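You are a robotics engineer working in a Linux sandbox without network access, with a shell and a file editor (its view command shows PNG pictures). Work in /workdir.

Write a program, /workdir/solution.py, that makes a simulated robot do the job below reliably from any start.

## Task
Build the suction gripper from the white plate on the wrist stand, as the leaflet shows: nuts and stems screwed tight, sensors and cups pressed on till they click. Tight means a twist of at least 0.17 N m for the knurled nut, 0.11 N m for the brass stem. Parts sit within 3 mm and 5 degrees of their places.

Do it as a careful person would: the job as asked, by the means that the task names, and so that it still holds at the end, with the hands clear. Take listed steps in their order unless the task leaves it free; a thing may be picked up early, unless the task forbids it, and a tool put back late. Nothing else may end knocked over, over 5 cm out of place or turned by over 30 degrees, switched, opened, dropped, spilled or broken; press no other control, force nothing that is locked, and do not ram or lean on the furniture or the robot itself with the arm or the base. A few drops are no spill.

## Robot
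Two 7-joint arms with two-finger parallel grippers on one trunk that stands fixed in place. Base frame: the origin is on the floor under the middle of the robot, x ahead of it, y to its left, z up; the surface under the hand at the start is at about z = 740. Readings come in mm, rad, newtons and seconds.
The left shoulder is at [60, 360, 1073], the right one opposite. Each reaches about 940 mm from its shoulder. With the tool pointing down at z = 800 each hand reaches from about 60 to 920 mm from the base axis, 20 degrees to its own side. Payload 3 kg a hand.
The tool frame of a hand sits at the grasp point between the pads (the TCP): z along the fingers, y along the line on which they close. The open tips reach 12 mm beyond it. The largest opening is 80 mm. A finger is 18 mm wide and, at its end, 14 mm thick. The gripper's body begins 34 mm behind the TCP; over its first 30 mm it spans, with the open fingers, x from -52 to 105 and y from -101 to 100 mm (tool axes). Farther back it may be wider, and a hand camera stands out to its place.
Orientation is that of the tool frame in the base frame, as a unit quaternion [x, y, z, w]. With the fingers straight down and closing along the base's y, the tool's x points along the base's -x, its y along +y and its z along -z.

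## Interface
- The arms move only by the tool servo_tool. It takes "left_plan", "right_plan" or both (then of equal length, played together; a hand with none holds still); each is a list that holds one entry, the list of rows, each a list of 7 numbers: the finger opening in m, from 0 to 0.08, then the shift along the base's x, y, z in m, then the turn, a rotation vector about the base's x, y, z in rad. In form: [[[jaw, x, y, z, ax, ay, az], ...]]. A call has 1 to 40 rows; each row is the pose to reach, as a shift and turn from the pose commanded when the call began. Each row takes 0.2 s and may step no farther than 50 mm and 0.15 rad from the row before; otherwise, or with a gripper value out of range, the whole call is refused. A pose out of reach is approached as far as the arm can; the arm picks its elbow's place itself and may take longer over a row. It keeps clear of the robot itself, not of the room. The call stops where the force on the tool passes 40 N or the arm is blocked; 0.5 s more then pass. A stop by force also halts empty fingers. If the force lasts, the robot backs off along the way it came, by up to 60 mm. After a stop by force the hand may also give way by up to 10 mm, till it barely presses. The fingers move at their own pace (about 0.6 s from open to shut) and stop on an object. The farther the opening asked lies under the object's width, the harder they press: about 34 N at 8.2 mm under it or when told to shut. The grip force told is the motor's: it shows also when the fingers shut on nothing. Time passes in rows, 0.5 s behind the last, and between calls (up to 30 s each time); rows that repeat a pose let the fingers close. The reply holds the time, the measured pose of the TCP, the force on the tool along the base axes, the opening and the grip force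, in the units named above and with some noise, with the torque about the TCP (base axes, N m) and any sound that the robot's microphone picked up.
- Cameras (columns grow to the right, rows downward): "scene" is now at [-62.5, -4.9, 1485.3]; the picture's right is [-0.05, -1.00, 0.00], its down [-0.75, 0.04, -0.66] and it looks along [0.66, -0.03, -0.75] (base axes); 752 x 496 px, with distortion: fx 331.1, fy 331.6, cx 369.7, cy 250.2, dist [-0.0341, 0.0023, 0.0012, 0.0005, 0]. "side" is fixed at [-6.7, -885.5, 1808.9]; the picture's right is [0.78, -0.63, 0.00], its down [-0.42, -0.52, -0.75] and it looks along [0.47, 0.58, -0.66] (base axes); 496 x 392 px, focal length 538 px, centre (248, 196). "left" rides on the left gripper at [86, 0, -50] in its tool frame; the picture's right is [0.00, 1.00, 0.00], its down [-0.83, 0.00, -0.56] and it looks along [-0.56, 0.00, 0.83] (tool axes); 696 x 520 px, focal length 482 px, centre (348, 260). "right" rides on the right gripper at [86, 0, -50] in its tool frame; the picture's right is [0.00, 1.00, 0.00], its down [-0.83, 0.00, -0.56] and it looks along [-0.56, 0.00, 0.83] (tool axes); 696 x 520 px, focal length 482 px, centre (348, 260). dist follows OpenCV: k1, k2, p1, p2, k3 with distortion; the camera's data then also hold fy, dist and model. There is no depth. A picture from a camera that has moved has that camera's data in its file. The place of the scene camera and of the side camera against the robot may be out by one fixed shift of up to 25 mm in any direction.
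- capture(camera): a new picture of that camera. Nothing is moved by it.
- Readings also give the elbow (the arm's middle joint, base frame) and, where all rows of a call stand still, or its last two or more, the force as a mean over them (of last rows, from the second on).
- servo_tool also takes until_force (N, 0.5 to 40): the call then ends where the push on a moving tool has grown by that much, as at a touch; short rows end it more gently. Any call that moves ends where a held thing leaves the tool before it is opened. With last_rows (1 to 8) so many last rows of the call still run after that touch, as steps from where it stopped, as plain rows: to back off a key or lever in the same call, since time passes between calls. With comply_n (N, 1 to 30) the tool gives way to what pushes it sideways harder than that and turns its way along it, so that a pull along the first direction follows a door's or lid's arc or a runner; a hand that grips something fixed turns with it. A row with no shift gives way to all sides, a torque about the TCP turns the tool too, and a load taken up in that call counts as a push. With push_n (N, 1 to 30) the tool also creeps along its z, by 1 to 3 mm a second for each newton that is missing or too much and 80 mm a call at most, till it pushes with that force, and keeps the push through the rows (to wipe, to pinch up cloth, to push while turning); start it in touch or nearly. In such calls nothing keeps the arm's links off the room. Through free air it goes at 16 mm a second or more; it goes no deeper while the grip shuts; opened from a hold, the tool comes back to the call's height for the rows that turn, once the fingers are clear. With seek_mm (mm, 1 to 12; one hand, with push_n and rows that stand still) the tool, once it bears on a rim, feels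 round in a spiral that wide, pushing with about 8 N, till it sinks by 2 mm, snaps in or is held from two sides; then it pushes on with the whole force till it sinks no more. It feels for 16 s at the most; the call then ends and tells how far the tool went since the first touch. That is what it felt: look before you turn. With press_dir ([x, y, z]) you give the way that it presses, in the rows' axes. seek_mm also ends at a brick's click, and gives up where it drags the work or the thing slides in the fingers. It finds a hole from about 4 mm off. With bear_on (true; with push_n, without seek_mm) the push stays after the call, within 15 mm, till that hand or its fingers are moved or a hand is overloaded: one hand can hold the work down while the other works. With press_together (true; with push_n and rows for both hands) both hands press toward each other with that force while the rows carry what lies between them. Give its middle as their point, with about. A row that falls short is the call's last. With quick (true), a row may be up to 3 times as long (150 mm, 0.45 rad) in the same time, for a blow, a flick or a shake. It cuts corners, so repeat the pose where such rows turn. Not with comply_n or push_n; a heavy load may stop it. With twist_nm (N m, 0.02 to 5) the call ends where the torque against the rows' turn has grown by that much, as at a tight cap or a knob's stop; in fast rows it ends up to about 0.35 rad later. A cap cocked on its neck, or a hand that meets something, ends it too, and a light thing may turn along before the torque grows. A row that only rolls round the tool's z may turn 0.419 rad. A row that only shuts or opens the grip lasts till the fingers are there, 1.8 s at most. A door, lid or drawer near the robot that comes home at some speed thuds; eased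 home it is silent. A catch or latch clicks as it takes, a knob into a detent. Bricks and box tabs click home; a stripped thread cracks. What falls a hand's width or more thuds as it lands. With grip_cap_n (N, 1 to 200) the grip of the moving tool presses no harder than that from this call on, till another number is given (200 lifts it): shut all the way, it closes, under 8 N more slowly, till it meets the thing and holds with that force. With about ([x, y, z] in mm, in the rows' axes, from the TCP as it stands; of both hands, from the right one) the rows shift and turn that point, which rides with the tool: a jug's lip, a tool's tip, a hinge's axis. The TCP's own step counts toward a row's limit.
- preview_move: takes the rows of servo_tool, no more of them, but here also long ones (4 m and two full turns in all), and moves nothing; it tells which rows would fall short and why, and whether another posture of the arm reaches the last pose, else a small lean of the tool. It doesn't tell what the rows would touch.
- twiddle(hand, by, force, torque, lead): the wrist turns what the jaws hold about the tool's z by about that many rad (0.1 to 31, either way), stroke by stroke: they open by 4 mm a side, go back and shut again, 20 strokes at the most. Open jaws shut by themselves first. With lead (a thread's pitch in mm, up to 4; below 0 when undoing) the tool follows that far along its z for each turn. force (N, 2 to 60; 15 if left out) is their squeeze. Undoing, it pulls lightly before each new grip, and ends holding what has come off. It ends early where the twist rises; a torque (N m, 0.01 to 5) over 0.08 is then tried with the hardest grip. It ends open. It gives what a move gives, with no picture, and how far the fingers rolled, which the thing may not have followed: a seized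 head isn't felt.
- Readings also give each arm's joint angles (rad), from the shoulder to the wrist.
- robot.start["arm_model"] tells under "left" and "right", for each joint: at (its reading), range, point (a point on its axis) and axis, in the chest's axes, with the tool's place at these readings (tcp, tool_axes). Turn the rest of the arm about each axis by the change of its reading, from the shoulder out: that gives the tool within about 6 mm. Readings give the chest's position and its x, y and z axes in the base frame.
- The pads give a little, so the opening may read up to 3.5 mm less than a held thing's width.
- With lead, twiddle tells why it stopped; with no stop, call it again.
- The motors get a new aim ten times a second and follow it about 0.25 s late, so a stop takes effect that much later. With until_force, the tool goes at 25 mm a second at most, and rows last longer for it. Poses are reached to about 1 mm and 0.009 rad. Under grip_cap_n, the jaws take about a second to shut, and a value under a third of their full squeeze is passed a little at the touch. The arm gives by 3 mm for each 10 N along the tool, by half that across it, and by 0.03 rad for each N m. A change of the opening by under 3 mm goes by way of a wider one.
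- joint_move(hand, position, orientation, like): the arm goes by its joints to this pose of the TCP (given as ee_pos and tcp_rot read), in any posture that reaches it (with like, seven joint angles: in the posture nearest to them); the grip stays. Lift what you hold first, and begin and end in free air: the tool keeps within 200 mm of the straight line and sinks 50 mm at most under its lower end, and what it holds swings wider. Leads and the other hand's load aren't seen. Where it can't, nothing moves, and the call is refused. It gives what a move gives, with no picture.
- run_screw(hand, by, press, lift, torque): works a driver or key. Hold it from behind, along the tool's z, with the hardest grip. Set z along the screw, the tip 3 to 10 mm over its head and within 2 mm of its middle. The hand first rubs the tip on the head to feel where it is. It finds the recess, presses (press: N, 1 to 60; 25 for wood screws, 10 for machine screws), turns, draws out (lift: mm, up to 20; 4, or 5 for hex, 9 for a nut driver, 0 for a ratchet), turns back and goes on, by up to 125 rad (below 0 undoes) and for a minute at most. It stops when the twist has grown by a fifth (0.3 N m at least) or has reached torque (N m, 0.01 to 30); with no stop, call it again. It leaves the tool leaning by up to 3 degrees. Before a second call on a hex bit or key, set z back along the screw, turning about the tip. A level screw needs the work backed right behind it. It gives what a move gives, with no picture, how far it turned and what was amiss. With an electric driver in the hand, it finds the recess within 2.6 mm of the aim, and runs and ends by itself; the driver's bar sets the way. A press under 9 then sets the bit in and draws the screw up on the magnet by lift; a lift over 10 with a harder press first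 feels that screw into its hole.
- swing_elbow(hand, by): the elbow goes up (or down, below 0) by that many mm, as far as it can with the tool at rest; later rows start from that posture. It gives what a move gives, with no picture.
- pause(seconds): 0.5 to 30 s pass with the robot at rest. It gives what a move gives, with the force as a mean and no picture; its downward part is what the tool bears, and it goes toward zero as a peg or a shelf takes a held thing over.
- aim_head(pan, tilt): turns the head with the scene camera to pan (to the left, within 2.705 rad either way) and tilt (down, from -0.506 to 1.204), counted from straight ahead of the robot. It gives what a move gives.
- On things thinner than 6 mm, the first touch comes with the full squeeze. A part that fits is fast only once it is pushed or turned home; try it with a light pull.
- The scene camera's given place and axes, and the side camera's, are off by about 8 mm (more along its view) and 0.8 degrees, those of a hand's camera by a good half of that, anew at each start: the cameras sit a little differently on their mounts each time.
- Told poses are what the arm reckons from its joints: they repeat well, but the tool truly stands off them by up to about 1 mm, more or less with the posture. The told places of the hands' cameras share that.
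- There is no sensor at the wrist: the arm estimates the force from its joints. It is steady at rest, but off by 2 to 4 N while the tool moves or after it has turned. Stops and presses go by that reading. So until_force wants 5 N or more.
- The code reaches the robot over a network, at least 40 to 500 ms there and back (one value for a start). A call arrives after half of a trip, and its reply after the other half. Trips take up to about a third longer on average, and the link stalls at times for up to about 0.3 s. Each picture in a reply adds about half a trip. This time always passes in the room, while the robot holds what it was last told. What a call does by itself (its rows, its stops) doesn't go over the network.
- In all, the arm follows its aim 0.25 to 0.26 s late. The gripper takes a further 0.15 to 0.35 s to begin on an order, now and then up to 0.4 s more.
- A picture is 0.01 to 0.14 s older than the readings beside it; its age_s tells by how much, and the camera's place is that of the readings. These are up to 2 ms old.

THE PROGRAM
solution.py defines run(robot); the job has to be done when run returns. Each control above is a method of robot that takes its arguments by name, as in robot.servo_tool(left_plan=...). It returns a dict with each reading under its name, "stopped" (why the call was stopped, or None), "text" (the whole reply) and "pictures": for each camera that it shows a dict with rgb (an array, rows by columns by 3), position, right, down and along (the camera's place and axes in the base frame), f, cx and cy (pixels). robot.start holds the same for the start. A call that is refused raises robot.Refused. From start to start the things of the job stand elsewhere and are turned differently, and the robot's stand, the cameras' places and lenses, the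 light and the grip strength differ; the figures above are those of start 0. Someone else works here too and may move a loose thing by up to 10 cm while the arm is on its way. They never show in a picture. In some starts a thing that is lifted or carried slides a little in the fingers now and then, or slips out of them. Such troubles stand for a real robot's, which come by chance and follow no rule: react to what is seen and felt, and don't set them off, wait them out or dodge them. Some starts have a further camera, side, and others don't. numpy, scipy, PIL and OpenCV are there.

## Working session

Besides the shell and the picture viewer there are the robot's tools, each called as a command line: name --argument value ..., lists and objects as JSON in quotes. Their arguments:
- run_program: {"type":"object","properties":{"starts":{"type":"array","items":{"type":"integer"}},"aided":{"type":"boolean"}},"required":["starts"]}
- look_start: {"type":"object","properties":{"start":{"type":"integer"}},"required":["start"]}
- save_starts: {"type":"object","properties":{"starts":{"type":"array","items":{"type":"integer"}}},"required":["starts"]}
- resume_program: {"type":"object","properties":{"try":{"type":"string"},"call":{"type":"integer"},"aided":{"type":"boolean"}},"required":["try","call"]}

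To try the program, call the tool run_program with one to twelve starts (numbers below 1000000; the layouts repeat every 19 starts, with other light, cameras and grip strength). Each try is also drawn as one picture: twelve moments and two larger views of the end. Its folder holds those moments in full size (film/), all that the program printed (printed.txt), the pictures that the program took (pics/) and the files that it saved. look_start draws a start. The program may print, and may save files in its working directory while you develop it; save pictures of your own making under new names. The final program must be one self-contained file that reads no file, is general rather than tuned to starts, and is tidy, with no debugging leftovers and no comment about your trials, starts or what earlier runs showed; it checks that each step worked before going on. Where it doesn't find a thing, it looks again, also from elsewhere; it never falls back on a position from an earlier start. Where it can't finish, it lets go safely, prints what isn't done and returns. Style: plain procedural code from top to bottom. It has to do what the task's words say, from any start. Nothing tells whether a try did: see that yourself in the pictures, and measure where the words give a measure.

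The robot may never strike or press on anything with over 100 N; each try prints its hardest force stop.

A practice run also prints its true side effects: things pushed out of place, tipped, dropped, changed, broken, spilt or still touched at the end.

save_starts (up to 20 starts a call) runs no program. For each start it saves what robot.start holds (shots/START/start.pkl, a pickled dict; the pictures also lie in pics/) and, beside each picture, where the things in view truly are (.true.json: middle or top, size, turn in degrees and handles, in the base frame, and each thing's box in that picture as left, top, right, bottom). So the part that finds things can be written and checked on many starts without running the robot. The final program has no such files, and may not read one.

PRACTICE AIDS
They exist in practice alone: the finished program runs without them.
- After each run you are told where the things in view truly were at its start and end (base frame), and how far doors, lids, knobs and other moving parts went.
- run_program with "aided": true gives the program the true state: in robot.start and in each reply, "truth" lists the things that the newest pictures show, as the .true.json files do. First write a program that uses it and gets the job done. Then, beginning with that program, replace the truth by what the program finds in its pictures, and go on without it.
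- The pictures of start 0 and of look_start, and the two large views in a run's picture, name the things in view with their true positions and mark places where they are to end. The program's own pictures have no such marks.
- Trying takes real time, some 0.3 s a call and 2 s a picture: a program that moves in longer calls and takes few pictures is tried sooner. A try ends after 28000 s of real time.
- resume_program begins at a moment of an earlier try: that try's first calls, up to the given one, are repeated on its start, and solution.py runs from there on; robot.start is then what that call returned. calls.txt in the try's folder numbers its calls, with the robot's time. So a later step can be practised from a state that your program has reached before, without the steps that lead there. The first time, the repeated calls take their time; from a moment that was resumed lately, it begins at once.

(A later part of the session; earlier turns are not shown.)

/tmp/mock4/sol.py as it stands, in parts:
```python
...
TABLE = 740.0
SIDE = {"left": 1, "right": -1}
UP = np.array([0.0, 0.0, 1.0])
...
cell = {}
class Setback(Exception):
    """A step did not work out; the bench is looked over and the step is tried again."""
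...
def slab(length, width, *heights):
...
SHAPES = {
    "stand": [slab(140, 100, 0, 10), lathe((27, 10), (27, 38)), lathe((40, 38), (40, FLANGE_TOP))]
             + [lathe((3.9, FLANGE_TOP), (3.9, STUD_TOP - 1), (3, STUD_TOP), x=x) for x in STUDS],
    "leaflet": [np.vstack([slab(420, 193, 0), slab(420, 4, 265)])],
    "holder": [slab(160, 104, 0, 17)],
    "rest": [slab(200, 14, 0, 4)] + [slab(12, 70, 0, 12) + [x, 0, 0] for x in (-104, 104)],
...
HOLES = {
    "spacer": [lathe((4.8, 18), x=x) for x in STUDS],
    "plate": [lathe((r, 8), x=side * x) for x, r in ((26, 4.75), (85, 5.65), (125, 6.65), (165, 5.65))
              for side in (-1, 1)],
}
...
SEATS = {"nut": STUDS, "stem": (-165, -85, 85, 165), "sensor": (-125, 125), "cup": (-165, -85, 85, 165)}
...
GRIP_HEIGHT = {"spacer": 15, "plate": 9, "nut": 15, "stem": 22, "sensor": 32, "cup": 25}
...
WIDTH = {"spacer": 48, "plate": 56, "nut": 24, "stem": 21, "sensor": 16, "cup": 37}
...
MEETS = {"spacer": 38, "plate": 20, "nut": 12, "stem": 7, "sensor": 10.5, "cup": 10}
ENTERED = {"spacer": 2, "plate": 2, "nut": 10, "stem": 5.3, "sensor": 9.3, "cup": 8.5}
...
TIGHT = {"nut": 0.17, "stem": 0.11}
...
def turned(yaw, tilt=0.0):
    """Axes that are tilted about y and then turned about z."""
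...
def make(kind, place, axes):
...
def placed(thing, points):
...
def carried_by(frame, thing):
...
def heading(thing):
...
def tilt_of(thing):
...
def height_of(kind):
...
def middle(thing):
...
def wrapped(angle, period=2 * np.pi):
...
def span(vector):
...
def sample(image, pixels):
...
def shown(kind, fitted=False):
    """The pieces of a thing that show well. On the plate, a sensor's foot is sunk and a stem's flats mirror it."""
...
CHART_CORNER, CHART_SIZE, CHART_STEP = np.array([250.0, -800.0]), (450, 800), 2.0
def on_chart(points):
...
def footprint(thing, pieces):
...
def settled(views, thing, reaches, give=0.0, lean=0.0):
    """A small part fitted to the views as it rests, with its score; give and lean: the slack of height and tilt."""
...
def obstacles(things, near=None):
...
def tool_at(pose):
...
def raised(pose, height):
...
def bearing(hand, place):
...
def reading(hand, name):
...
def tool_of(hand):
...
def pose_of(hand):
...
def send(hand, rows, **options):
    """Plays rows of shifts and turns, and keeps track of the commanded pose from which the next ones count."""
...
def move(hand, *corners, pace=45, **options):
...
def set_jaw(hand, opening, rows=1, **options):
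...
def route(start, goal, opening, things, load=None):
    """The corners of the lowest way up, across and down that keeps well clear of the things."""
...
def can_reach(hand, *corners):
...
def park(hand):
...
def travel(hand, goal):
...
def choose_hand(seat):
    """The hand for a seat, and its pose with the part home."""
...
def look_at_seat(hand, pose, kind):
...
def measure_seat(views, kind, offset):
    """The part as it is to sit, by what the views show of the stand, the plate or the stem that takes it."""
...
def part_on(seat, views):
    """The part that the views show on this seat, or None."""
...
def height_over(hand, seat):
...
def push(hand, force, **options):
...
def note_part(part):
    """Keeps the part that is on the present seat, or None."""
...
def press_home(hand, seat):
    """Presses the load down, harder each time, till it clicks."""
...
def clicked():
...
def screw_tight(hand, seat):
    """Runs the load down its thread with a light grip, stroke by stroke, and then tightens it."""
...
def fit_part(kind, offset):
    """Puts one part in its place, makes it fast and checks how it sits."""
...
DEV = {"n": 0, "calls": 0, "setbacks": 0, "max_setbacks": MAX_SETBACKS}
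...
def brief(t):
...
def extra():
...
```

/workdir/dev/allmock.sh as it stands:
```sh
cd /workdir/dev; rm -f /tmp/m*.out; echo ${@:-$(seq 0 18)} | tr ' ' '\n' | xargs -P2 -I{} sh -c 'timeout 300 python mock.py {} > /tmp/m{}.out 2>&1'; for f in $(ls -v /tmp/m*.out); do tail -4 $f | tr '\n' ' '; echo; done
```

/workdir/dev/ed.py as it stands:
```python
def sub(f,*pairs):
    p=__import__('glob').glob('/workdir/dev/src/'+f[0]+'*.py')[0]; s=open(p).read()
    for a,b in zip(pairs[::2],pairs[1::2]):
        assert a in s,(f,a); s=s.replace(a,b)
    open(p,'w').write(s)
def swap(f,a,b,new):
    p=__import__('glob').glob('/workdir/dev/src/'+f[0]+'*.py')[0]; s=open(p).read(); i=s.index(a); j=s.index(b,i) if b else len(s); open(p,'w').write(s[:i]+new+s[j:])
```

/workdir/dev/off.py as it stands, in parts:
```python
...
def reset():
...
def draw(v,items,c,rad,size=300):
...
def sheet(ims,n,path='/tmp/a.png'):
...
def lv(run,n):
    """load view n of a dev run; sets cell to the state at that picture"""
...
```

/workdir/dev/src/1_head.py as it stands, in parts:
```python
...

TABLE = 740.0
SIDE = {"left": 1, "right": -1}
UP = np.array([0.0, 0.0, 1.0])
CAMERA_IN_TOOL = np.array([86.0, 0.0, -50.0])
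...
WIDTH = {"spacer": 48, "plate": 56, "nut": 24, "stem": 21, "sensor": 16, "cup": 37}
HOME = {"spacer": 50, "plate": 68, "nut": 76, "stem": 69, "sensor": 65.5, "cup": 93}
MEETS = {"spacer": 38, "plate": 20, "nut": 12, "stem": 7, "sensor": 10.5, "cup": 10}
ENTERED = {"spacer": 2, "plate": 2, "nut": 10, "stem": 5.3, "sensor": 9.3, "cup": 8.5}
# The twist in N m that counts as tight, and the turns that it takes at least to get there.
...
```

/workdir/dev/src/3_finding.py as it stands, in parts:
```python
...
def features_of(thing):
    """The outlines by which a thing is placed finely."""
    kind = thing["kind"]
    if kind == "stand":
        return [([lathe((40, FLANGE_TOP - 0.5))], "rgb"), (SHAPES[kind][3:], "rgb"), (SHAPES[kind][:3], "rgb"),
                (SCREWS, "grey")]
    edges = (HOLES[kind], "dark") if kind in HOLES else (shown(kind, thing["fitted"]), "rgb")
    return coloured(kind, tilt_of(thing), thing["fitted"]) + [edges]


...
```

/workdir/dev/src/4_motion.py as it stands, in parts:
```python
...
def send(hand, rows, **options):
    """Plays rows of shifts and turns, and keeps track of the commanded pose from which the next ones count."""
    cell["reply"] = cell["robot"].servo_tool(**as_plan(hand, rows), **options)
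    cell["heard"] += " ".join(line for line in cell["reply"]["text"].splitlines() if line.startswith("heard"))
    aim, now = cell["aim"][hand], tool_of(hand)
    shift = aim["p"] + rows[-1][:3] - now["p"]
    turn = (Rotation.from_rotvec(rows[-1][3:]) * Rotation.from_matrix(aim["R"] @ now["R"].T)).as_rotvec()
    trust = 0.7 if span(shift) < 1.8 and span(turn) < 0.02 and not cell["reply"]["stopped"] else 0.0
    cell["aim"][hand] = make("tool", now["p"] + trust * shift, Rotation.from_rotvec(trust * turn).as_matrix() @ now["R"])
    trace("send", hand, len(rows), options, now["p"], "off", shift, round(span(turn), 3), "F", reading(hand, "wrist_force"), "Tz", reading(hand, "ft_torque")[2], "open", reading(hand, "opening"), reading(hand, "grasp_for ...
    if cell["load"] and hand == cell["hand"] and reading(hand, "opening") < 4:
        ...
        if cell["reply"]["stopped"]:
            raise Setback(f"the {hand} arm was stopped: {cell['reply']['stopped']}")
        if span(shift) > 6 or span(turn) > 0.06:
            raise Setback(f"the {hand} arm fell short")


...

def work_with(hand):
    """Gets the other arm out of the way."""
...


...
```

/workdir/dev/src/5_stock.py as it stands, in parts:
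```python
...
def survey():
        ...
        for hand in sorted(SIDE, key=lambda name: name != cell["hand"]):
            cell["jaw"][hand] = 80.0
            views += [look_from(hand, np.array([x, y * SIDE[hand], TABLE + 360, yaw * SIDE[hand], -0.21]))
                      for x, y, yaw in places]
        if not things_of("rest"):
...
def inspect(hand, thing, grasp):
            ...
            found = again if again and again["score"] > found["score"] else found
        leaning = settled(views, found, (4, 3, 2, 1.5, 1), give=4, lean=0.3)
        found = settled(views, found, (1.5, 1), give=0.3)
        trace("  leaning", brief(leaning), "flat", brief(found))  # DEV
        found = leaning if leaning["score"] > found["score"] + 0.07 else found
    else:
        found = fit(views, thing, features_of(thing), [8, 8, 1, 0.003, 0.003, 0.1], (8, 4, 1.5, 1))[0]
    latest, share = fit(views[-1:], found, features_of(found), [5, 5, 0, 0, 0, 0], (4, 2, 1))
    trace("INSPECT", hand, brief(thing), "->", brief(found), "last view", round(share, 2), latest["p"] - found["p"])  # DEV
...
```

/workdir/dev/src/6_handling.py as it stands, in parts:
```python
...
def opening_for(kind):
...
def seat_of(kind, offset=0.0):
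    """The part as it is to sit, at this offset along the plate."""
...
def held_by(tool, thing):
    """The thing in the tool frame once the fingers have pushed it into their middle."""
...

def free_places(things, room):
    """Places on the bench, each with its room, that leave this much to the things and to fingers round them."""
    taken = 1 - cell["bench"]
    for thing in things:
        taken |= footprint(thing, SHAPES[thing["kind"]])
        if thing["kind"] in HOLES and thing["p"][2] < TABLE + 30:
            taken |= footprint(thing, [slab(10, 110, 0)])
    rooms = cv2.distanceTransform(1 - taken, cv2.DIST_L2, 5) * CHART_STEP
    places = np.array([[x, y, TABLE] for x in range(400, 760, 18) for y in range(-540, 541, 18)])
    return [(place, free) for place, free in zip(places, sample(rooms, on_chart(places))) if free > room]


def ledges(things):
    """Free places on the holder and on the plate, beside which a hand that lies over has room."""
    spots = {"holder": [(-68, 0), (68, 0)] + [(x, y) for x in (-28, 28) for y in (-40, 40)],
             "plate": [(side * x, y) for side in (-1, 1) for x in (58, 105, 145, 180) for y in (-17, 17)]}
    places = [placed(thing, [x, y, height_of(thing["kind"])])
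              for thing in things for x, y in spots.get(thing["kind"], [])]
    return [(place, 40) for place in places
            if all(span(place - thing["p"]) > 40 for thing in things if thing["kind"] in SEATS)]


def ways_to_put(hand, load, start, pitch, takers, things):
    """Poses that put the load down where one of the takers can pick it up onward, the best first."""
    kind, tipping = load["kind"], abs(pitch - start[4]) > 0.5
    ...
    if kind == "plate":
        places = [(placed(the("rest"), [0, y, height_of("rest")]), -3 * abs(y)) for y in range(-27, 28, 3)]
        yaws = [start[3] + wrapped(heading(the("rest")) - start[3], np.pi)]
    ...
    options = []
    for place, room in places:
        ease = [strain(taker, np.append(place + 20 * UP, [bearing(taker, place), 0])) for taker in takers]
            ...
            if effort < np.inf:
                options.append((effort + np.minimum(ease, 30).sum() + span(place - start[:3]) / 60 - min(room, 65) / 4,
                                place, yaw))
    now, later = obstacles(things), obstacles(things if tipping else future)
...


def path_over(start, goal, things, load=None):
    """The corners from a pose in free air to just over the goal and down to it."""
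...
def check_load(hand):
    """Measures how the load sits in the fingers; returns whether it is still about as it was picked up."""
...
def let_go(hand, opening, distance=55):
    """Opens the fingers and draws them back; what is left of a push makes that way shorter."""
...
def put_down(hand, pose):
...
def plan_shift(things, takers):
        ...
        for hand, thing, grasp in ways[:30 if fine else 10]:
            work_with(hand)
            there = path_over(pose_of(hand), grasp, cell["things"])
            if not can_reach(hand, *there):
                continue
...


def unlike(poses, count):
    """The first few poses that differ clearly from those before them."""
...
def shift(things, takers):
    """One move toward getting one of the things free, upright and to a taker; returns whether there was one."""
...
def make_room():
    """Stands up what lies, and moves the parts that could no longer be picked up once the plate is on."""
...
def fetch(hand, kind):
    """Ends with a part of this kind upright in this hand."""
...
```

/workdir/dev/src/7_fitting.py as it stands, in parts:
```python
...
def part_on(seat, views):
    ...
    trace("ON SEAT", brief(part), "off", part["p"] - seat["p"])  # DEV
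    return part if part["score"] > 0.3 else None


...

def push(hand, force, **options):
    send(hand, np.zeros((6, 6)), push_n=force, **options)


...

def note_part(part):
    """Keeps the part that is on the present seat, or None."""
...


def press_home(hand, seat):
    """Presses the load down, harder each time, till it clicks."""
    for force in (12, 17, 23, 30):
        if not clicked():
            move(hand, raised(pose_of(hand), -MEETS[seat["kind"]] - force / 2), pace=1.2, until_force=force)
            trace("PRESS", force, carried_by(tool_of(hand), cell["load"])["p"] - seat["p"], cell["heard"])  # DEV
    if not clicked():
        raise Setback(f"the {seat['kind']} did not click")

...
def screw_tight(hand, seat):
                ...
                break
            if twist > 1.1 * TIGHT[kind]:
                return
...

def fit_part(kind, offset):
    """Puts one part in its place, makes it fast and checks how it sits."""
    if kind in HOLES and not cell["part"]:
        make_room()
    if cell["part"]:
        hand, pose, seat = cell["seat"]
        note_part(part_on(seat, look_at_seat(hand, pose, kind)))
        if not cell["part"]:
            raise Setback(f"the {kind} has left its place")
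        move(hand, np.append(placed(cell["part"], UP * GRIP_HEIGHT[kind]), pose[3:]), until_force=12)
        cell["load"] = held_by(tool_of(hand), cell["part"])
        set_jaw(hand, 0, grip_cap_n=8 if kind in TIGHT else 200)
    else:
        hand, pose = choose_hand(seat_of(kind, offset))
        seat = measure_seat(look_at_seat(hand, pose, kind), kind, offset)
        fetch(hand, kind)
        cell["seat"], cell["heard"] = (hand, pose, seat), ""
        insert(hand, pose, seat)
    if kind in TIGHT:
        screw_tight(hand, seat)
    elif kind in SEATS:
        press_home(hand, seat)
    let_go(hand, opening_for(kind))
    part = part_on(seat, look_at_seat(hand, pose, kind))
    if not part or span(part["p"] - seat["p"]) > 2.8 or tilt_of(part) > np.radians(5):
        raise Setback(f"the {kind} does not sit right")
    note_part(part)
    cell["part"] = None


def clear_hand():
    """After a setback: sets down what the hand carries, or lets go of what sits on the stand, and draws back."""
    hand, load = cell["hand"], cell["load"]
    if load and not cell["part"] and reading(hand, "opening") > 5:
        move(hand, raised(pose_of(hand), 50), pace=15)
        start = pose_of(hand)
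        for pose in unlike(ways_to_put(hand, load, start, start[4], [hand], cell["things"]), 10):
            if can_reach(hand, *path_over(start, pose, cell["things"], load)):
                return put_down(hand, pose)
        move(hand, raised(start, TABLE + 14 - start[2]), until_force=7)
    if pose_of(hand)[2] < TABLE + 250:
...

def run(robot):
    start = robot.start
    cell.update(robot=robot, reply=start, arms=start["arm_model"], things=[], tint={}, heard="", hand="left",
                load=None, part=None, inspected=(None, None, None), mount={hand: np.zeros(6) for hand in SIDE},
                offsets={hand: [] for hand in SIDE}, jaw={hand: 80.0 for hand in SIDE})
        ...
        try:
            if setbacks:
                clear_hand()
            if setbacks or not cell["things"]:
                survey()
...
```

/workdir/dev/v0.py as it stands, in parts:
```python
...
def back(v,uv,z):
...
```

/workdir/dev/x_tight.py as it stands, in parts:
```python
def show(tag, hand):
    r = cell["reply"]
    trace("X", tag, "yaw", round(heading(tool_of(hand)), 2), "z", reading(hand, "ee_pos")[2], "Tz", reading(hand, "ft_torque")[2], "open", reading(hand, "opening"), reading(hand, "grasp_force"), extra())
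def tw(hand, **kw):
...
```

```bash
cd /workdir/dev; python - <<'EOF'
import re,glob,collections,numpy as np
np.set_printoptions(precision=2,suppress=True)
D=collections.defaultdict(list)
for f in glob.glob('/workdir/runs/014_*/trace.txt'):
    for l in open(f):
        m=re.search(r'ON SEAT (\w+)\(.*? t(\d+) s([\d.]+)\) off \[(.*)\]',l)
        if m: D[m[1]].append([float(m[2]),float(m[3])]+[float(x) for x in m[4].split()])
for k,v in D.items(): print(k,len(v),np.min(v,0),np.max(v,0))
EOF
cat > t18.py <<'EOF'
exec(open('off.py').read())
import re,collections
def trace(*a): pass
D=collections.defaultdict(list)
_b=brief
def trace(*a):
    if a[0]=='ON SEAT': D[a[1].split('(')[0]].append(a[1][-5:-1])
for run in ('014_start0','014_start13','014_start17'):
    for l in open(f'/workdir/runs/{run}/trace.txt'):
        m=re.search(r' p(\d+)\] SEAT (\w+)\(([^ ]*) y([^ ]*)',l)
        if m:
            n=int(m[1]); reset(); V=[lv(run,n-1),lv(run,n)]
            part_on(make(m[2],[float(x) for x in m[3].split(',')],turned(np.radians(float(m[4])))),V)
print(dict(D))
EOF
python t18.py; grep -h 'TOUCH\|SOUGHT\|PUSHED' ../runs/014_*/trace.txt | grep -v cup | sed 's/.*\] \([TSP]\)[A-Z]* /\1 /; s/  */ /g' | tr '\n' ';'
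```

```text
spacer 4 [ 0.    0.54 -0.42  0.32 -1.3 ] [ 0.    0.68  0.4   2.41 -1.07]
plate 4 [ 0.    0.71  0.02 -0.89  0.08] [ 0.    0.78  0.44 -0.31  0.67]
nut 8 [ 1.    0.61 -0.01 -0.86 -1.62] [ 2.    0.91  0.32  0.93 -0.29]
stem 26 [ 0.    0.58 -0.4  -1.46 -0.9 ] [1.   0.78 0.62 1.68 1.35]
sensor 6 [ 0.    0.69 -0.09 -0.5  -0.64] [ 1.    0.88  0.34  0.72 -0.17]
cup 12 [ 0.    0.83 -0.27 -0.54 -1.34] [ 2.    0.93  0.56  0.99 -0.39]
{'spacer': ['0.14', '0.11', '0.12'], 'plate': ['0.20', '0.10', '0.15'], 'nut': ['0.07', '0.05', '0.05', '0.06', '0.03', '0.05', '0.04'], 'stem': ['0.02', '0.03', '0.02', '0.03', '0.02', '0.03', '0.03', '0.03', '0.03', '0.02', '0.03', '0.02', '0.03'], 'sensor': ['0.04', '0.06', '0.04', '0.05', '0.04', '0.06'], 'cup': ['0.06', '0.05', '0.06', '0.03', '0.04', '0.05', '0.08', '0.08', '0.04', '0.05', '0.04', '0.09']}
T spacer [ 0.09 0.64 -0.21];T plate [-0.22 0.31 -0.72];T nut [-0.01 0.72 7. ];T nut [ 0.09 -0.35 7.4 ];T stem [-0.09 1.23 1.39];T stem [-0.4 0.64 2.11];T stem [0.29 0.12 2.97];T stem [ 0.09 -1.22 1.93];T sensor [ 0.16 0.3 -0.05];T sensor [-0.15 -0.02 0.58];T spacer [ 0.19 0.21 -0.11];T plate [ 0.3 0.05 -0.23];T nut [-0.33 1.36 7.02];T nut [0.33 0.47 7.15];T stem [0.34 2.12 1.26];T stem [-0.08 1.64 1.61];T stem [ 0.07 -0.04 2.61];T stem [-0.03 0.04 2.54];T sensor [-0.12 0.65 -0.43];T sensor [-0.4 -0.59 -0.36];T spacer [ 0.53 -0.11 -0.28];T plate [ 0.16 -0.24 -0.43];T nut [0.22 0.97 6.24];T nut [0. 0.56 6.63];T stem [0.33 0. 3.03];T stem [0.05 0.8 2.6 ];T stem [0.5 0.47 2.21];T stem [-0.09 -0.44 2.04];T sensor [ 0.08 0.62 -0.9 ];T sensor [ 0.55 -0.5 0.66];T spacer [-0.08 0.38 -0.38];T plate [ 0.09 0.2 -0.3 ];T nut [-0.28 0.17 6.69];T nut [-0.13 -0.43 6.69];T stem [0.04 0.87 2.78];T stem [-0.04 0.09 2.74];
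```

```bash
cd /workdir/dev; grep -h 'ON SEAT spacer' ../runs/01[24]_*/trace.txt; cat > t19.py <<'EOF'
exec(open('off.py').read())
import re
ims=[]
for run in ('014_start0','014_start13','014_start17','014_start9'):
    for l in open(f'/workdir/runs/{run}/trace.txt'):
        m=re.search(r' p(\d+)\] ON SEAT (spacer)\(([^ ]*) y([^ ]*).*off \[(.*)\]',l)
        if m and abs(float(m[5].split()[1]))>2:
            n=int(m[1]); reset(); V=[lv(run,n-1),lv(run,n)]
            t=make(m[2],[float(x) for x in m[3].split(',')],turned(np.radians(float(m[4]))))
            ims+=[draw(v,[(t,SHAPES['spacer']),(t,HOLES['spacer'])],middle(t),65,520) for v in V]
sheet(ims[:2],2)
EOF
python t19.py
```

```text
[168 288s p42] ON SEAT spacer(660.1,-99.0,789.5 y89.5 t0 s0.66) off [-0.64  0.52  0.85]
[262 393s p72] ON SEAT spacer(710.0,-49.2,788.6 y89.5 t0 s0.59) off [-0.11  1.11 -0.25]
[218 335s p50] ON SEAT spacer(659.0,-2.6,788.7 y90.9 t0 s0.66) off [ 0.01 -0.64 -0.35]
[241 418s p63] ON SEAT spacer(660.8,51.5,788.7 y90.0 t0 s0.63) off [ 0.69  1.71 -0.61]
[167 301s p42] ON SEAT spacer(661.1,-99.3,788.8 y90.0 t0 s0.68) off [ 0.4   1.05 -1.16]
[153 256s p39] ON SEAT spacer(710.5,-49.7,788.9 y90.0 t0 s0.54) off [ 0.22  0.7  -1.07]
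[434 707s p105] ON SEAT spacer(709.8,-98.8,788.9 y89.9 t0 s0.63) off [-0.42  0.32 -1.1 ]
[228 435s p61] ON SEAT spacer(659.9,52.3,788.7 y89.5 t0 s0.56) off [-0.07  2.41 -1.3 ]
```

View /tmp/a.png

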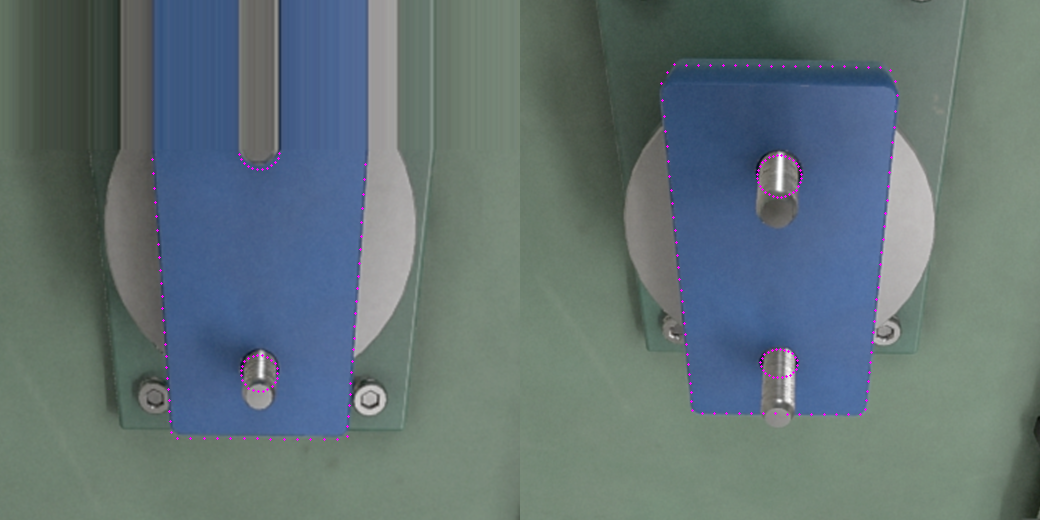

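```bash
cd /workdir/dev; cat > /tmp/e.py <<'EOF'
from ed import *
sub('1','"cup": 93}','"cup": 92}','"cup": 10}','"cup": 11}','"cup": 8.5}','"cup": 9.7}')
sub('3','''    edges = (HOLES[kind], "dark") if kind in HOLES else (shown(kind, thing["fitted"]), "rgb")
''','''    open_holes = kind == "plate" or kind == "spacer" and not thing["fitted"]
    edges = (HOLES[kind], "dark") if open_holes else (shown(kind, thing["fitted"]), "rgb")
''')
sub('4','''        if span(shift) > 6 or span(turn) > 0.06:
''','''        if (span(shift) > 6 or span(turn) > 0.06) and now["p"][2] + shift[2] < HIGH_UP:
''','''reading(hand, "grasp_force"), extra())''','''reading(hand, "grasp_force"), "q", np.round(reading(hand, "joint angles")[[0, 1, 2, 4, 6]], 1), extra())''',
'''def work_with(hand):''','''def unwind(hand):
    """Brings back the arm's plain posture once its shoulder joints have wound far against each other."""
    if abs(reading(hand, "joint angles")[2]) > 1.0:
        park(hand)
        like = np.array(cell["arms"][hand]["at"]) * [0, 1, 0, 1, 0, 1, 0]
        like[[0, 6]] = -SIDE[hand] * bearing(hand, pose_of(hand))
        cell["reply"] = cell["robot"].joint_move(hand=hand, position=reading(hand, "ee_pos").tolist(),
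                                                 orientation=reading(hand, "tcp_rot").tolist(), like=like.tolist())
        cell["aim"][hand] = tool_of(hand)
        trace("UNWOUND", hand, like, reading(hand, "joint angles"), extra())  # DEV


def work_with(hand):''',
'''    work_with(hand)
    for distance, aside in''','''    work_with(hand)
    unwind(hand)
    for distance, aside in''')
sub('1','''TABLE = 740.0
''','''TABLE = 740.0
HIGH_UP = TABLE + 280
''')
sub('5','''            cell["jaw"][hand] = 80.0
''','''            cell["jaw"][hand] = 80.0
            unwind(hand)
''','''        leaning = settled(views, found, (4, 3, 2, 1.5, 1), give=4, lean=0.3)
        found = settled(views, found, (1.5, 1), give=0.3)
        trace("  leaning", brief(leaning), "flat", brief(found))  # DEV
        found = leaning if leaning["score"] > found["score"] + 0.07 else found
''','''        found = settled(views, found, (1.5, 1), give=0.3)
        if found["score"] < 0.7 and span(obstacles(cell["things"]) - middle(found)).min() < 25:
            leaning = settled(views, found, (4, 3, 2, 1.5, 1), give=4, lean=0.3)
            trace("  leaning", brief(leaning), "flat", brief(found))  # DEV
            found = leaning if leaning["score"] > found["score"] + 0.12 else found
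''')
swap('6','def free_places(','def ways_to_put(','''def free_places(things, room):
    """Places on the bench with this much room, each with a merit for more room and for keeping off the edge."""
    taken = 1 - cell["bench"]
    for thing in things:
        taken |= footprint(thing, SHAPES[thing["kind"]])
        if thing["kind"] in HOLES and thing["p"][2] < TABLE + 30:
            taken |= footprint(thing, [slab(10, 110, 0)])
    places = np.array([[x, y, TABLE] for x in range(400, 760, 18) for y in range(-540, 541, 18)])
    rooms, edges = (sample(cv2.distanceTransform(free, cv2.DIST_L2, 5) * CHART_STEP, on_chart(places))
                    for free in (1 - taken, cell["bench"]))
    return list(zip(places[rooms > room], (np.minimum(rooms, 65) / 4 + np.minimum(edges, 150) / 12)[rooms > room]))


def ledges(things):
    """Free places on the holder and on the plate, with their merits; beside them a hand that lies over has room."""
    spots = {"holder": [(-68, 0), (68, 0)] + [(x, y) for x in (-28, 28) for y in (-40, 40)],
             "plate": [(side * x, y) for side in (-1, 1) for x in (58, 105, 145, 180) for y in (-17, 17)]}
    places = [(placed(thing, [x, y, height_of(thing["kind"])]), 0 if thing["fitted"] else 15)
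              for thing in things for x, y in spots.get(thing["kind"], [])]
    return [(place, merit) for place, merit in places
            if all(span(place - thing["p"]) > 40 for thing in things if thing["kind"] in SEATS)]


''')
sub('6','-3 * abs(y))','-0.75 * abs(y))','for place, room in places:','for place, merit in places:',
'''/ 60 - min(room, 65) / 4,
                                place, yaw))''','''/ 60 - merit, place, yaw))''')
swap('7','def push(','def note_part(','''def bring_over(hand, pose, seat):
    """Brings the load from the front to just over its seat."""
    kind = seat["kind"]
    pose = np.append(pose[:3], [pose[3] + wrapped(heading(seat) - pose[3], np.pi / 2), 0])
    if kind in SEATS:
        in_front = np.array([pose[0] - 150, pose[1], pose_of(hand)[2], *pose[3:]])
        move(hand, *route(pose_of(hand), in_front, WIDTH[kind], cell["things"], cell["load"])[:2])
    travel(hand, raised(pose, MEETS[kind] + 22))
    if not check_load(hand):
        raise Setback(f"the {kind} has slid in the fingers")
    if kind in HOLES:
        pose[3] += wrapped(heading(seat) - heading(carried_by(tool_at(pose), cell["load"])), np.pi)
    pose[:3] += seat["p"] - carried_by(tool_at(pose), cell["load"])["p"]
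    move(hand, raised(pose, MEETS[kind] + 4), pace=15)


def insert(hand, seat):
    """Lowers the load till it has entered its seat, feeling for the way in if need be."""
    kind = seat["kind"]
    move(hand, raised(pose_of(hand), -1.5 - height_over(hand, seat)), pace=4 if kind in HOLES else 2.5, until_force=8)
    trace("TOUCH", kind, carried_by(tool_of(hand), cell["load"])["p"] - seat["p"])  # DEV
    for search in ({}, {"seek_mm": 4}):
        if height_over(hand, seat) > ENTERED[kind]:
            send(hand, np.zeros((6, 6)), push_n=8, **search)
            trace("PUSHED", kind, search, carried_by(tool_of(hand), cell["load"])["p"] - seat["p"])  # DEV
    if height_over(hand, seat) > ENTERED[kind]:
        note_part(None)
        raise Setback(f"the {kind} does not go in")
    note_part(dict(carried_by(tool_of(hand), cell["load"]), fitted=True))


''')
swap('7','def fit_part(','def run(','''def fit_part(kind, offset):
    """Puts one part in its place, makes it fast and checks how it sits; one that is there already is gripped anew."""
    make_room()
    if cell["part"]:
        hand, pose, seat = cell["seat"]
        cell["jaw"][hand] = opening_for(kind)
        grasp = np.append(placed(cell["part"], UP * GRIP_HEIGHT[kind]), pose[3:])
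        grasp[2] = max(grasp[2], pose[2])
        travel(hand, raised(grasp, 50))
        move(hand, grasp, until_force=12)
        cell["load"] = held_by(tool_of(hand), cell["part"])
        set_jaw(hand, 0, grip_cap_n=8 if kind in TIGHT else 200)
    else:
        hand, pose = choose_hand(seat_of(kind, offset))
        seat = measure_seat(look_at_seat(hand, pose, kind), kind, offset)
        fetch(hand, kind)
        cell["seat"], cell["heard"] = (hand, pose, seat), ""
        bring_over(hand, pose, seat)
    insert(hand, seat)
    if kind in TIGHT:
        screw_tight(hand, seat)
    elif kind in SEATS:
        press_home(hand, seat)
    let_go(hand, opening_for(kind))
    part = part_on(seat, look_at_seat(hand, pose, kind))
    if not part or abs(part["p"] - seat["p"]).max() > 2.8 or tilt_of(part) > np.radians(5):
        raise Setback(f"the {kind} does not sit right")
    note_part(part)
    cell["part"] = cell["seat"] = None


def clear_hand():
    """After a setback: sets down what the hand carries, or lets go of what sits on the stand, and draws back."""
    hand, load = cell["hand"], cell["load"]
    if load and not cell["part"] and reading(hand, "opening") > 5:
        move(hand, raised(pose_of(hand), 50), pace=15, until_force=25)
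        start = pose_of(hand)
        for pose in unlike(ways_to_put(hand, load, start, start[4], [hand], cell["things"]), 10):
            if can_reach(hand, *path_over(start, pose, cell["things"], load)):
                return put_down(hand, pose)
        move(hand, raised(start, TABLE + 14 - start[2]), until_force=7)
    if pose_of(hand)[2] < HIGH_UP:
        let_go(hand, min(max(cell["jaw"][hand], reading(hand, "opening") + 10), 80))
    cell["load"] = None


def recover():
    """Frees the hand and looks whether the part that it was fitting has stayed on its seat."""
    clear_hand()
    if cell["seat"]:
        hand, pose, seat = cell["seat"]
        note_part(part_on(seat, look_at_seat(hand, pose, seat["kind"])))
        cell["seat"] = cell["part"] and cell["seat"]


''')
sub('7','part["score"] > 0.3 else','part["score"] > 0.42 else','''            if setbacks:
                clear_hand()
''','''            if setbacks:
                recover()
''','load=None, part=None,','load=None, seat=None, part=None,')
EOF
PYTHONPATH=. python /tmp/e.py; bash allmock.sh 8 7 3 10
```

```text
The suction gripper is built. time 1117.9999999999993 calls 785 pictures 148 setbacks 0 3 worst gap 3.5 puts 6 cpu 72 
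The suction gripper is built. time 1108.7999999999984 calls 812 pictures 145 setbacks 0 7 worst gap 3.5 puts 9 cpu 101 
The suction gripper is built. time 1029.399999999998 calls 758 pictures 139 setbacks 0 8 worst gap 4.2 puts 7 cpu 80 
The suction gripper is built. time 1114.7999999999988 calls 805 pictures 142 setbacks 0 10 worst gap 3.4 puts 8 cpu 72 
```

```bash
cd /workdir/dev; cat > /tmp/e.py <<'EOF'
from ed import *
sub('7','''    """Presses the load down, harder each time, till it clicks."""''','''    """Presses the load down, harder each time, till it clicks; if nothing was heard, it has to stand a light pull."""''',
'''    if not clicked():
        raise Setback(f"the {seat['kind']} did not click")
''','''    if not clicked():
        move(hand, raised(pose_of(hand), 6), pace=1.2, until_force=6)
        if not cell["reply"]["stopped"] or height_over(hand, seat) > 2:
            raise Setback(f"the {seat['kind']} did not click")
''','if twist > 1.1 * TIGHT[kind]:','if twist > TIGHT[kind] + 0.06:')
EOF
PYTHONPATH=. python /tmp/e.py; python build.py dev 9
```

```text
1484 lines
```

run_program --starts '[20,26,27,28]' --aided true

```text
start 20: the program ran to its end; ended at 1255 s after 719 calls; force stops 0; side effects: none; picture: runs/015_start20/film.png
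truly, at the start (base frame, mm): spacer block middle [547.0, -375.0, 749.0], turned 38.0 degrees; white tool plate middle [535.0, -11.0, 756.0], turned -92.0 degrees; knurled nut middle [538.0, 268.0, 747.0], turned -14.0 degrees; knurled nut middle [426.0, -14.0, 747.0], turned 38.0 degrees; brass stem middle [439.0, 214.0, 757.0], turned 124.0 degrees; brass stem middle [762.0, -86.0, 757.0], turned 149.0 degrees; brass stem middle [628.0, 70.0, 757.0], turned -129.0 degrees; brass stem middle [534.0, 228.0, 757.0], turned -172.0 degrees; part sensor middle [772.0, 207.0, 762.0], turned 68.0 degrees; part sensor middle [736.0, 87.0, 762.0], turned 129.0 degrees; suction cup middle [747.0, -305.0, 755.0], turned -69.0 degrees; suction cup middle [751.0, -159.0, 755.0], turned 49.0 degrees; suction cup middle [439.0, -266.0, 755.0], turned 171.0 degrees; suction cup middle [768.0, -432.0, 755.0], turned 79.0 degrees; stem holder middle [640.0, 255.0, 748.0], turned -90.0 degrees; plate rest middle [535.0, -11.0, 746.0], turned -92.0 degrees
truly, at the end (base frame, mm): spacer block middle [660.0, -49.0, 799.0], turned 90.0 degrees; white tool plate middle [660.0, -50.0, 812.0], turned -90.0 degrees; knurled nut middle [660.0, -24.0, 823.0], turned -168.0 degrees; knurled nut middle [660.0, -76.0, 823.0], turned 73.0 degrees; brass stem middle [660.0, 35.0, 826.0], turned 151.0 degrees; brass stem middle [660.0, -215.0, 826.0], turned -150.0 degrees; brass stem middle [660.0, -135.0, 826.0], turned -89.0 degrees; brass stem middle [660.0, 115.0, 826.0], turned 90.0 degrees; part sensor middle [660.0, 75.0, 828.0], turned 8.0 degrees; part sensor middle [660.0, -175.0, 828.0], turned 174.0 degrees; suction cup middle [660.0, 35.0, 847.0], turned 35.0 degrees; suction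 cup middle [660.0, 115.0, 847.0], turned -26.0 degrees; suction cup middle [660.0, -215.0, 847.0], turned -114.0 degrees; suction cup middle [660.0, -135.0, 847.0], turned 160.0 degrees
The suction gripper is built.
time 1254.5 calls 719 pictures 130 setbacks 0

start 26: the program ran to its end; ended at 1316 s after 849 calls; force stops 0; side effects: none; picture: runs/015_start26/film.png
truly, at the start (base frame, mm): spacer block middle [653.0, -466.0, 749.0], turned -36.0 degrees; white tool plate middle [547.0, -161.0, 756.0], turned -89.0 degrees; knurled nut middle [650.0, 9.0, 747.0], turned -146.0 degrees; knurled nut middle [468.0, 71.0, 747.0], turned -10.0 degrees; brass stem middle [789.0, 113.0, 757.0], turned -156.0 degrees; brass stem middle [710.0, -32.0, 767.0], turned 90.0 degrees; brass stem middle [818.0, 18.0, 757.0], turned -90.0 degrees; brass stem middle [794.0, -157.0, 757.0], turned 107.0 degrees; part sensor middle [588.0, 257.0, 762.0], turned 147.0 degrees; part sensor middle [713.0, 47.0, 762.0], turned -39.0 degrees; suction cup middle [719.0, -345.0, 755.0], turned -102.0 degrees; suction cup middle [643.0, -308.0, 755.0], turned -86.0 degrees; suction cup middle [696.0, -235.0, 755.0], turned 106.0 degrees; suction cup middle [632.0, -212.0, 755.0], turned -153.0 degrees; stem holder middle [690.0, 205.0, 748.0], turned -90.0 degrees; plate rest middle [547.0, -161.0, 746.0], turned -89.0 degrees
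truly, at the end (base frame, mm): spacer block middle [710.0, -101.0, 799.0], turned 90.0 degrees; white tool plate middle [711.0, -100.0, 812.0], turned -90.0 degrees; knurled nut middle [710.0, -74.0, 823.0], turned -133.0 degrees; knurled nut middle [710.0, -126.0, 823.0], turned 21.0 degrees; brass stem middle [711.0, 65.0, 826.0], turned -133.0 degrees; brass stem middle [710.0, -185.0, 826.0], turned 149.0 degrees; brass stem middle [710.0, -265.0, 826.0], turned -30.0 degrees; brass stem middle [711.0, -15.0, 826.0], turned -150.0 degrees; part sensor middle [711.0, 25.0, 828.0], turned 72.0 degrees; part sensor middle [710.0, -225.0, 828.0], turned 35.0 degrees; suction cup middle [711.0, -15.0, 847.0], turned -74.0 degrees; suction cup middle [710.0, -185.0, 847.0], turned -12.0 degrees; suction cup middle [711.0, 65.0, 847.0], turned 75.0 degrees; suction cup middle [710.0, -265.0, 847.0], turned -108.0 degrees
The suction gripper is built.
time 1315.6 calls 849 pictures 147 setbacks 0

start 27: the program ran to its end; ended at 1322 s after 658 calls; force stops 0; side effects: none; picture: runs/015_start27/film.png
truly, at the start (base frame, mm): spacer block middle [687.0, -320.0, 749.0], turned -40.0 degrees; white tool plate middle [495.0, -132.0, 756.0], turned -105.0 degrees; knurled nut middle [541.0, 96.0, 747.0], turned -65.0 degrees; knurled nut middle [768.0, -5.0, 747.0], turned 32.0 degrees; brass stem middle [772.0, 281.0, 749.0], turned -3.0 degrees; brass stem middle [745.0, -52.0, 757.0], turned -158.0 degrees; brass stem middle [552.0, 181.0, 757.0], turned 88.0 degrees; brass stem middle [605.0, -61.0, 757.0], turned -44.0 degrees; part sensor middle [779.0, -103.0, 762.0], turned 40.0 degrees; part sensor middle [456.0, 96.0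, 762.0], turned -23.0 degrees; suction cup middle [778.0, -582.0, 755.0], turned -103.0 degrees; suction cup middle [685.0, -495.0, 755.0], turned 10.0 degrees; suction cup middle [749.0, -475.0, 755.0], turned 95.0 degrees; suction cup middle [794.0, -155.0, 755.0], turned 160.0 degrees; plate rest middle [495.0, -132.0, 746.0], turned -105.0 degrees; stem holder middle [737.0, 174.0, 748.0], turned -113.0 degrees
truly, at the end (base frame, mm): spacer block middle [661.0, -150.0, 799.0], turned 90.0 degrees; white tool plate middle [660.0, -149.0, 812.0], turned -91.0 degrees; knurled nut middle [660.0, -176.0, 823.0], turned -175.0 degrees; knurled nut middle [660.0, -124.0, 823.0], turned 22.0 degrees; brass stem middle [471.0, 180.0, 757.0], turned 171.0 degrees; brass stem middle [508.0, 144.0, 757.0], turned -158.0 degrees; brass stem middle [552.0, 181.0, 757.0], turned 88.0 degrees; brass stem middle [597.0, 128.0, 757.0], turned -74.0 degrees; part sensor middle [562.0, -198.0, 762.0], turned 40.0 degrees; part sensor middle [456.0, 96.0, 762.0], turned -23.0 degrees; suction cup middle [778.0, -582.0, 755.0], turned -103.0 degrees; suction cup middle [685.0, -495.0, 755.0], turned 10.0 degrees; suction cup middle [749.0, -475.0, 755.0], turned 95.0 degrees; suction cup middle [437.0, 18.0, 755.0], turned 160.0 degrees
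Setback with the nut: the nut does not sit right
Setback with the stem: no hand reaches the place of the stem
Setback with the stem: no hand reaches the place of the stem
Setback with the stem: no hand reaches the place of the stem
Setback with the stem: no hand reaches the place of the stem
Setback with the stem: no hand reaches the place of the stem
Setback with the stem: no hand reaches the place of the stem
Setback with the stem: no hand reaches the place of the stem
Setback with the stem: no hand reaches the place of the stem
Not done: stem at -165 mm, stem at -85 mm, stem at 85 mm, stem at 165 mm, sensor at -125 mm, sensor at 125 mm, cup at -165 mm, cup at -85 mm, cup at 85 mm, cup at 165 mm
time 1321.7 calls 658 pictures 169 setbacks 9

start 28: the program ran to its end; ended at 1847 s after 1154 calls; force stops 0; side effects: none; picture: runs/015_start28/film.png
truly, at the start (base frame, mm): spacer block middle [852.0, -280.0, 749.0], turned -173.0 degrees; white tool plate middle [520.0, 58.0, 756.0], turned -90.0 degrees; knurled nut middle [453.0, 159.0, 747.0], turned 149.0 degrees; knurled nut middle [743.0, 193.0, 747.0], turned -43.0 degrees; brass stem middle [627.0, 476.0, 757.0], turned -160.0 degrees; brass stem middle [404.0, 145.0, 757.0], turned -177.0 degrees; brass stem middle [607.0, 163.0, 757.0], turned -142.0 degrees; brass stem middle [791.0, 190.0, 757.0], turned -124.0 degrees; part sensor middle [660.0, 173.0, 762.0], turned -74.0 degrees; part sensor middle [772.0, 378.0, 762.0], turned 0.0 degrees; suction cup middle [424.0, -93.0, 755.0], turned -20.0 degrees; suction cup middle [661.0, -120.0, 755.0], turned 121.0 degrees; suction cup middle [531.0, -191.0, 755.0], turned 56.0 degrees; suction cup middle [563.0, -337.0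, 755.0], turned 101.0 degrees; stem holder middle [640.0, 355.0, 748.0], turned -90.0 degrees; plate rest middle [520.0, 58.0, 746.0], turned -90.0 degrees
truly, at the end (base frame, mm): spacer block middle [660.0, 50.0, 799.0], turned -90.0 degrees; white tool plate middle [660.0, 50.0, 812.0], turned -91.0 degrees; knurled nut middle [660.0, 24.0, 823.0], turned -169.0 degrees; knurled nut middle [660.0, 76.0, 823.0], turned -155.0 degrees; brass stem middle [662.0, 215.0, 826.0], turned 30.0 degrees; brass stem middle [659.0, -115.0, 826.0], turned -150.0 degrees; brass stem middle [659.0, -35.0, 826.0], turned -90.0 degrees; brass stem middle [661.0, 135.0, 826.0], turned -150.0 degrees; part sensor middle [659.0, -75.0, 828.0], turned -93.0 degrees; part sensor middle [661.0, 175.0, 828.0], turned -67.0 degrees; suction cup middle [661.0, 135.0, 847.0], turned -65.0 degrees; suction cup middle [659.0, -35.0, 847.0], turned 131.0 degrees; suction cup middle [662.0, 215.0, 847.0], turned -5.0 degrees; suction cup middle [659.0, -115.0, 847.0], turned -169.0 degrees; stem holder middle [640.0, 355.0, 748.0], turned -90.0 degrees
Setback with the spacer: the sensor has slipped out of the fingers
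Setback with the spacer: the sensor next to the nut is no longer where it was
Setback with the spacer: the sensor has slipped out of the fingers
Setback with the spacer: the sensor is no longer where it was
Setback with the spacer: the sensor has slipped out of the fingers
Setback with the nut: the right arm was stopped: stopped in row 1 (right hand): the held thing left the tool; the commanded pose is now the measured one
Setback with the sensor: the sensor has slipped out of the fingers
The suction gripper is built.
time 1847.2 calls 1154 pictures 256 setbacks 7
```

```bash
cd /workdir/dev; grep 'SETBACK\|UNWOUND' ../runs/015_*/trace.txt | sed 's/  */ /g; s/..\/runs\///' | cut -c1-200; grep 'ON SEAT nut\|WRENCH' ../runs/015_start27/trace.txt; grep preview ../runs/015_start27/trace.txt | tail -8 | cut -c1-300; python slips.py 015
```

```text
015_start26/trace.txt:[606 986s p96] UNWOUND left [-0.56 -0.08 0. 2.29 0. 0.93 -0.56] [-0.56 -0.49 0. 2.65 0.01 0.98 -0.57] 
015_start27/trace.txt:[379 759s p69] SETBACK the nut does not sit right @ run>fit_part
015_start27/trace.txt:[476 970s p85] SETBACK no hand reaches the place of the stem @ run>fit_part>choose_hand
015_start27/trace.txt:[503 1013s p97] SETBACK no hand reaches the place of the stem @ run>fit_part>choose_hand
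015_start27/trace.txt:[528 1059s p109] SETBACK no hand reaches the place of the stem @ run>fit_part>choose_hand
015_start27/trace.txt:[541 1088s p115] UNWOUND left [-0.56 0.29 0. 1.63 -0. 1.23 -0.56] [ 0.28 -0.69 -0.79 2.62 -0.53 1.11 -0.13] 
015_start27/trace.txt:[554 1107s p121] SETBACK no hand reaches the place of the stem @ run>fit_part>choose_hand
015_start27/trace.txt:[579 1153s p133] SETBACK no hand reaches the place of the stem @ run>fit_part>choose_hand
015_start27/trace.txt:[592 1183s p139] UNWOUND left [-0.56 0.29 0. 1.63 -0. 1.23 -0.56] [ 0.27 -0.69 -0.78 2.62 -0.53 1.11 -0.13] 
015_start27/trace.txt:[605 1202s p145] SETBACK no hand reaches the place of the stem @ run>fit_part>choose_hand
015_start27/trace.txt:[618 1234s p151] UNWOUND right [-0.56 -0.05 0. 2.26 0. 0.93 -0.56] [-0.56 -0.49 0.01 2.65 0. 0.99 -0.56] 
015_start27/trace.txt:[631 1254s p157] SETBACK no hand reaches the place of the stem @ run>fit_part>choose_hand
015_start27/trace.txt:[644 1284s p163] UNWOUND left [-0.56 0.29 0. 1.63 -0. 1.23 -0.56] [ 0.28 -0.68 -0.78 2.62 -0.53 1.11 -0.14] 
015_start27/trace.txt:[657 1304s p169] SETBACK no hand reaches the place of the stem @ run>fit_part>choose_hand
015_start28/trace.txt:[75 131s p25] SETBACK the sensor has slipped out of the fingers @ run>fit_part>make_room>shift>put_down>travel>move>send
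015_start28/trace.txt:[184 294s p51] SETBACK the sensor next to the nut is no longer where it was @ run>fit_part>make_room>shift>inspect
015_start28/trace.txt:[188 308s p51] UNWOUND left [-0.56 -0.08 0. 2.12 0. 1.1 -0.56] [-1.05 -0.55 0.47 2.64 0.28 1.02 -0.79] 
015_start28/trace.txt:[263 426s p71] SETBACK the sensor has slipped out of the fingers @ run>fit_part>make_room>shift>put_down>travel>move>send
015_start28/trace.txt:[298 480s p85] SETBACK the sensor is no longer where it was @ run>fit_part>make_room>shift>inspect
015_start28/trace.txt:[339 545s p99] SETBACK the sensor has slipped out of the fingers @ run>fit_part>make_room>shift>put_down>travel>move>send
015_start28/trace.txt:[391 631s p114] UNWOUND right [-0.56 -0.04 0. 2.03 0. 1.15 -0.56] [-1.13 -0.58 0.55 2.64 0.34 1.03 -0.84] 
015_start28/trace.txt:[410 666s p117] UNWOUND right [-0.56 -0.04 0. 2.03 0. 1.15 -0.56] [-1.16 -0.58 0.58 2.63 0.36 1.04 -0.85] 
015_start28/trace.txt:[512 786s p139] SETBACK the right arm was stopped: stopped in row 1 (right hand): the held thing left the tool; the commanded pose is now the measured one @ run>fit_part>screw_ti
015_start28/trace.txt:[916 1500s p194] SETBACK the sensor has slipped out of the fingers @ run>fit_part>bring_over>move>send
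015_start28/trace.txt:[1019 1663s p221] UNWOUND left [-0.56 -0.08 0. 2.12 0. 1.1 -0.56] [-1.05 -0.55 0.47 2.64 0.29 1.02 -0.8 ] 
[298 589s p60] WRENCH nut [22.4 22.4 23.2] 0.35
[304 601s p62] ON SEAT nut(659.7,-175.4,814.6 y94.5 t1 s0.89) off [ 0.28  1.47 -2.56]
[373 748s p67] WRENCH nut [23.6 23.6 23.2 22.4 22.4 23.2] 0.27
[379 759s p69] ON SEAT nut(659.7,-123.4,814.4 y91.0 t1 s0.90) off [-0.04  1.26 -2.84]
[385 769s p71] ON SEAT nut(659.8,-123.4,815.0 y85.5 t1 s0.86) off [ 0.08  1.22 -2.27]
[462 949s p83] WRENCH nut [23.2 23.6 23.6 23.2 22.4 23.2] 0.14
[470 959s p83] WRENCH nut [23.2 23.6 23.6 23.2 22.4 22.8 23.6] 0.47
[476 970s p85] ON SEAT nut(659.7,-124.0,815.4 y88.6 t1 s0.85) off [-0.03  0.62 -1.86]
[235 447s p55] preview right [ 658.92 -176.74  831.      1.56    0.  ] 6 every row is in reach
[240 453s p57] preview right [542.17  95.86 755.     3.14   0.  ] 7 every row is in reach
[245 461s p59] preview right [540.74  95.83 754.4    3.14   0.  ] 4 every row is in reach
[305 601s p62] preview right [ 659.61 -124.74  831.      1.56    0.  ] 6 every row is in reach
[310 607s p64] preview right [508.5  234.14 755.     1.3    0.  ] 6 every row is in reach
[311 607s p64] preview right [519.03 272.73 865.     1.3    0.  ] 5 every row is in reach
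[314 612s p65] preview right [508.5  234.14 805.     1.3    0.  ] 4 every row is in reach
[317 615s p66] preview right [507.61 233.97 754.37   1.3    0.  ] 4 every row is in reach
015_start28 [75 131s p25 left sensor(660.8,172.5,739.5 y0.0 t0 s0.88) hand ['507.8', '-128.4', '847.1'] -> [(('sensor', (568.0, 84.0, 748.0)), 90)]
015_start28 [263 426s p71 right sensor(589.5,-176.6,747.4 y-66.1 t90 s0.59) hand ['589.3', '-136.2', '807.7'] -> [(('sensor', (563.0, -151.0, 748.0)), 90), (('sensor', (615.0, -198.0, 748.0)), 90)]
015_start28 [339 545s p99 right sensor(637.8,-199.1,747.7 y176.0 t90 s0.67) hand ['407.7', '-287.6', '796.5'] -> [(('sensor', (470.0, -299.0, 748.0)), 90), (('cup', (441.0, -237.0, 755.0)), 0)]
015_start28 [916 1500s p194 right sensor(598.0,-179.9,739.4 y-0.0 t0 s0.87) hand ['508.7', '-75.7', '826.5'] -> [(('sensor', (582.0, -200.0, 748.0)), 90)]
```

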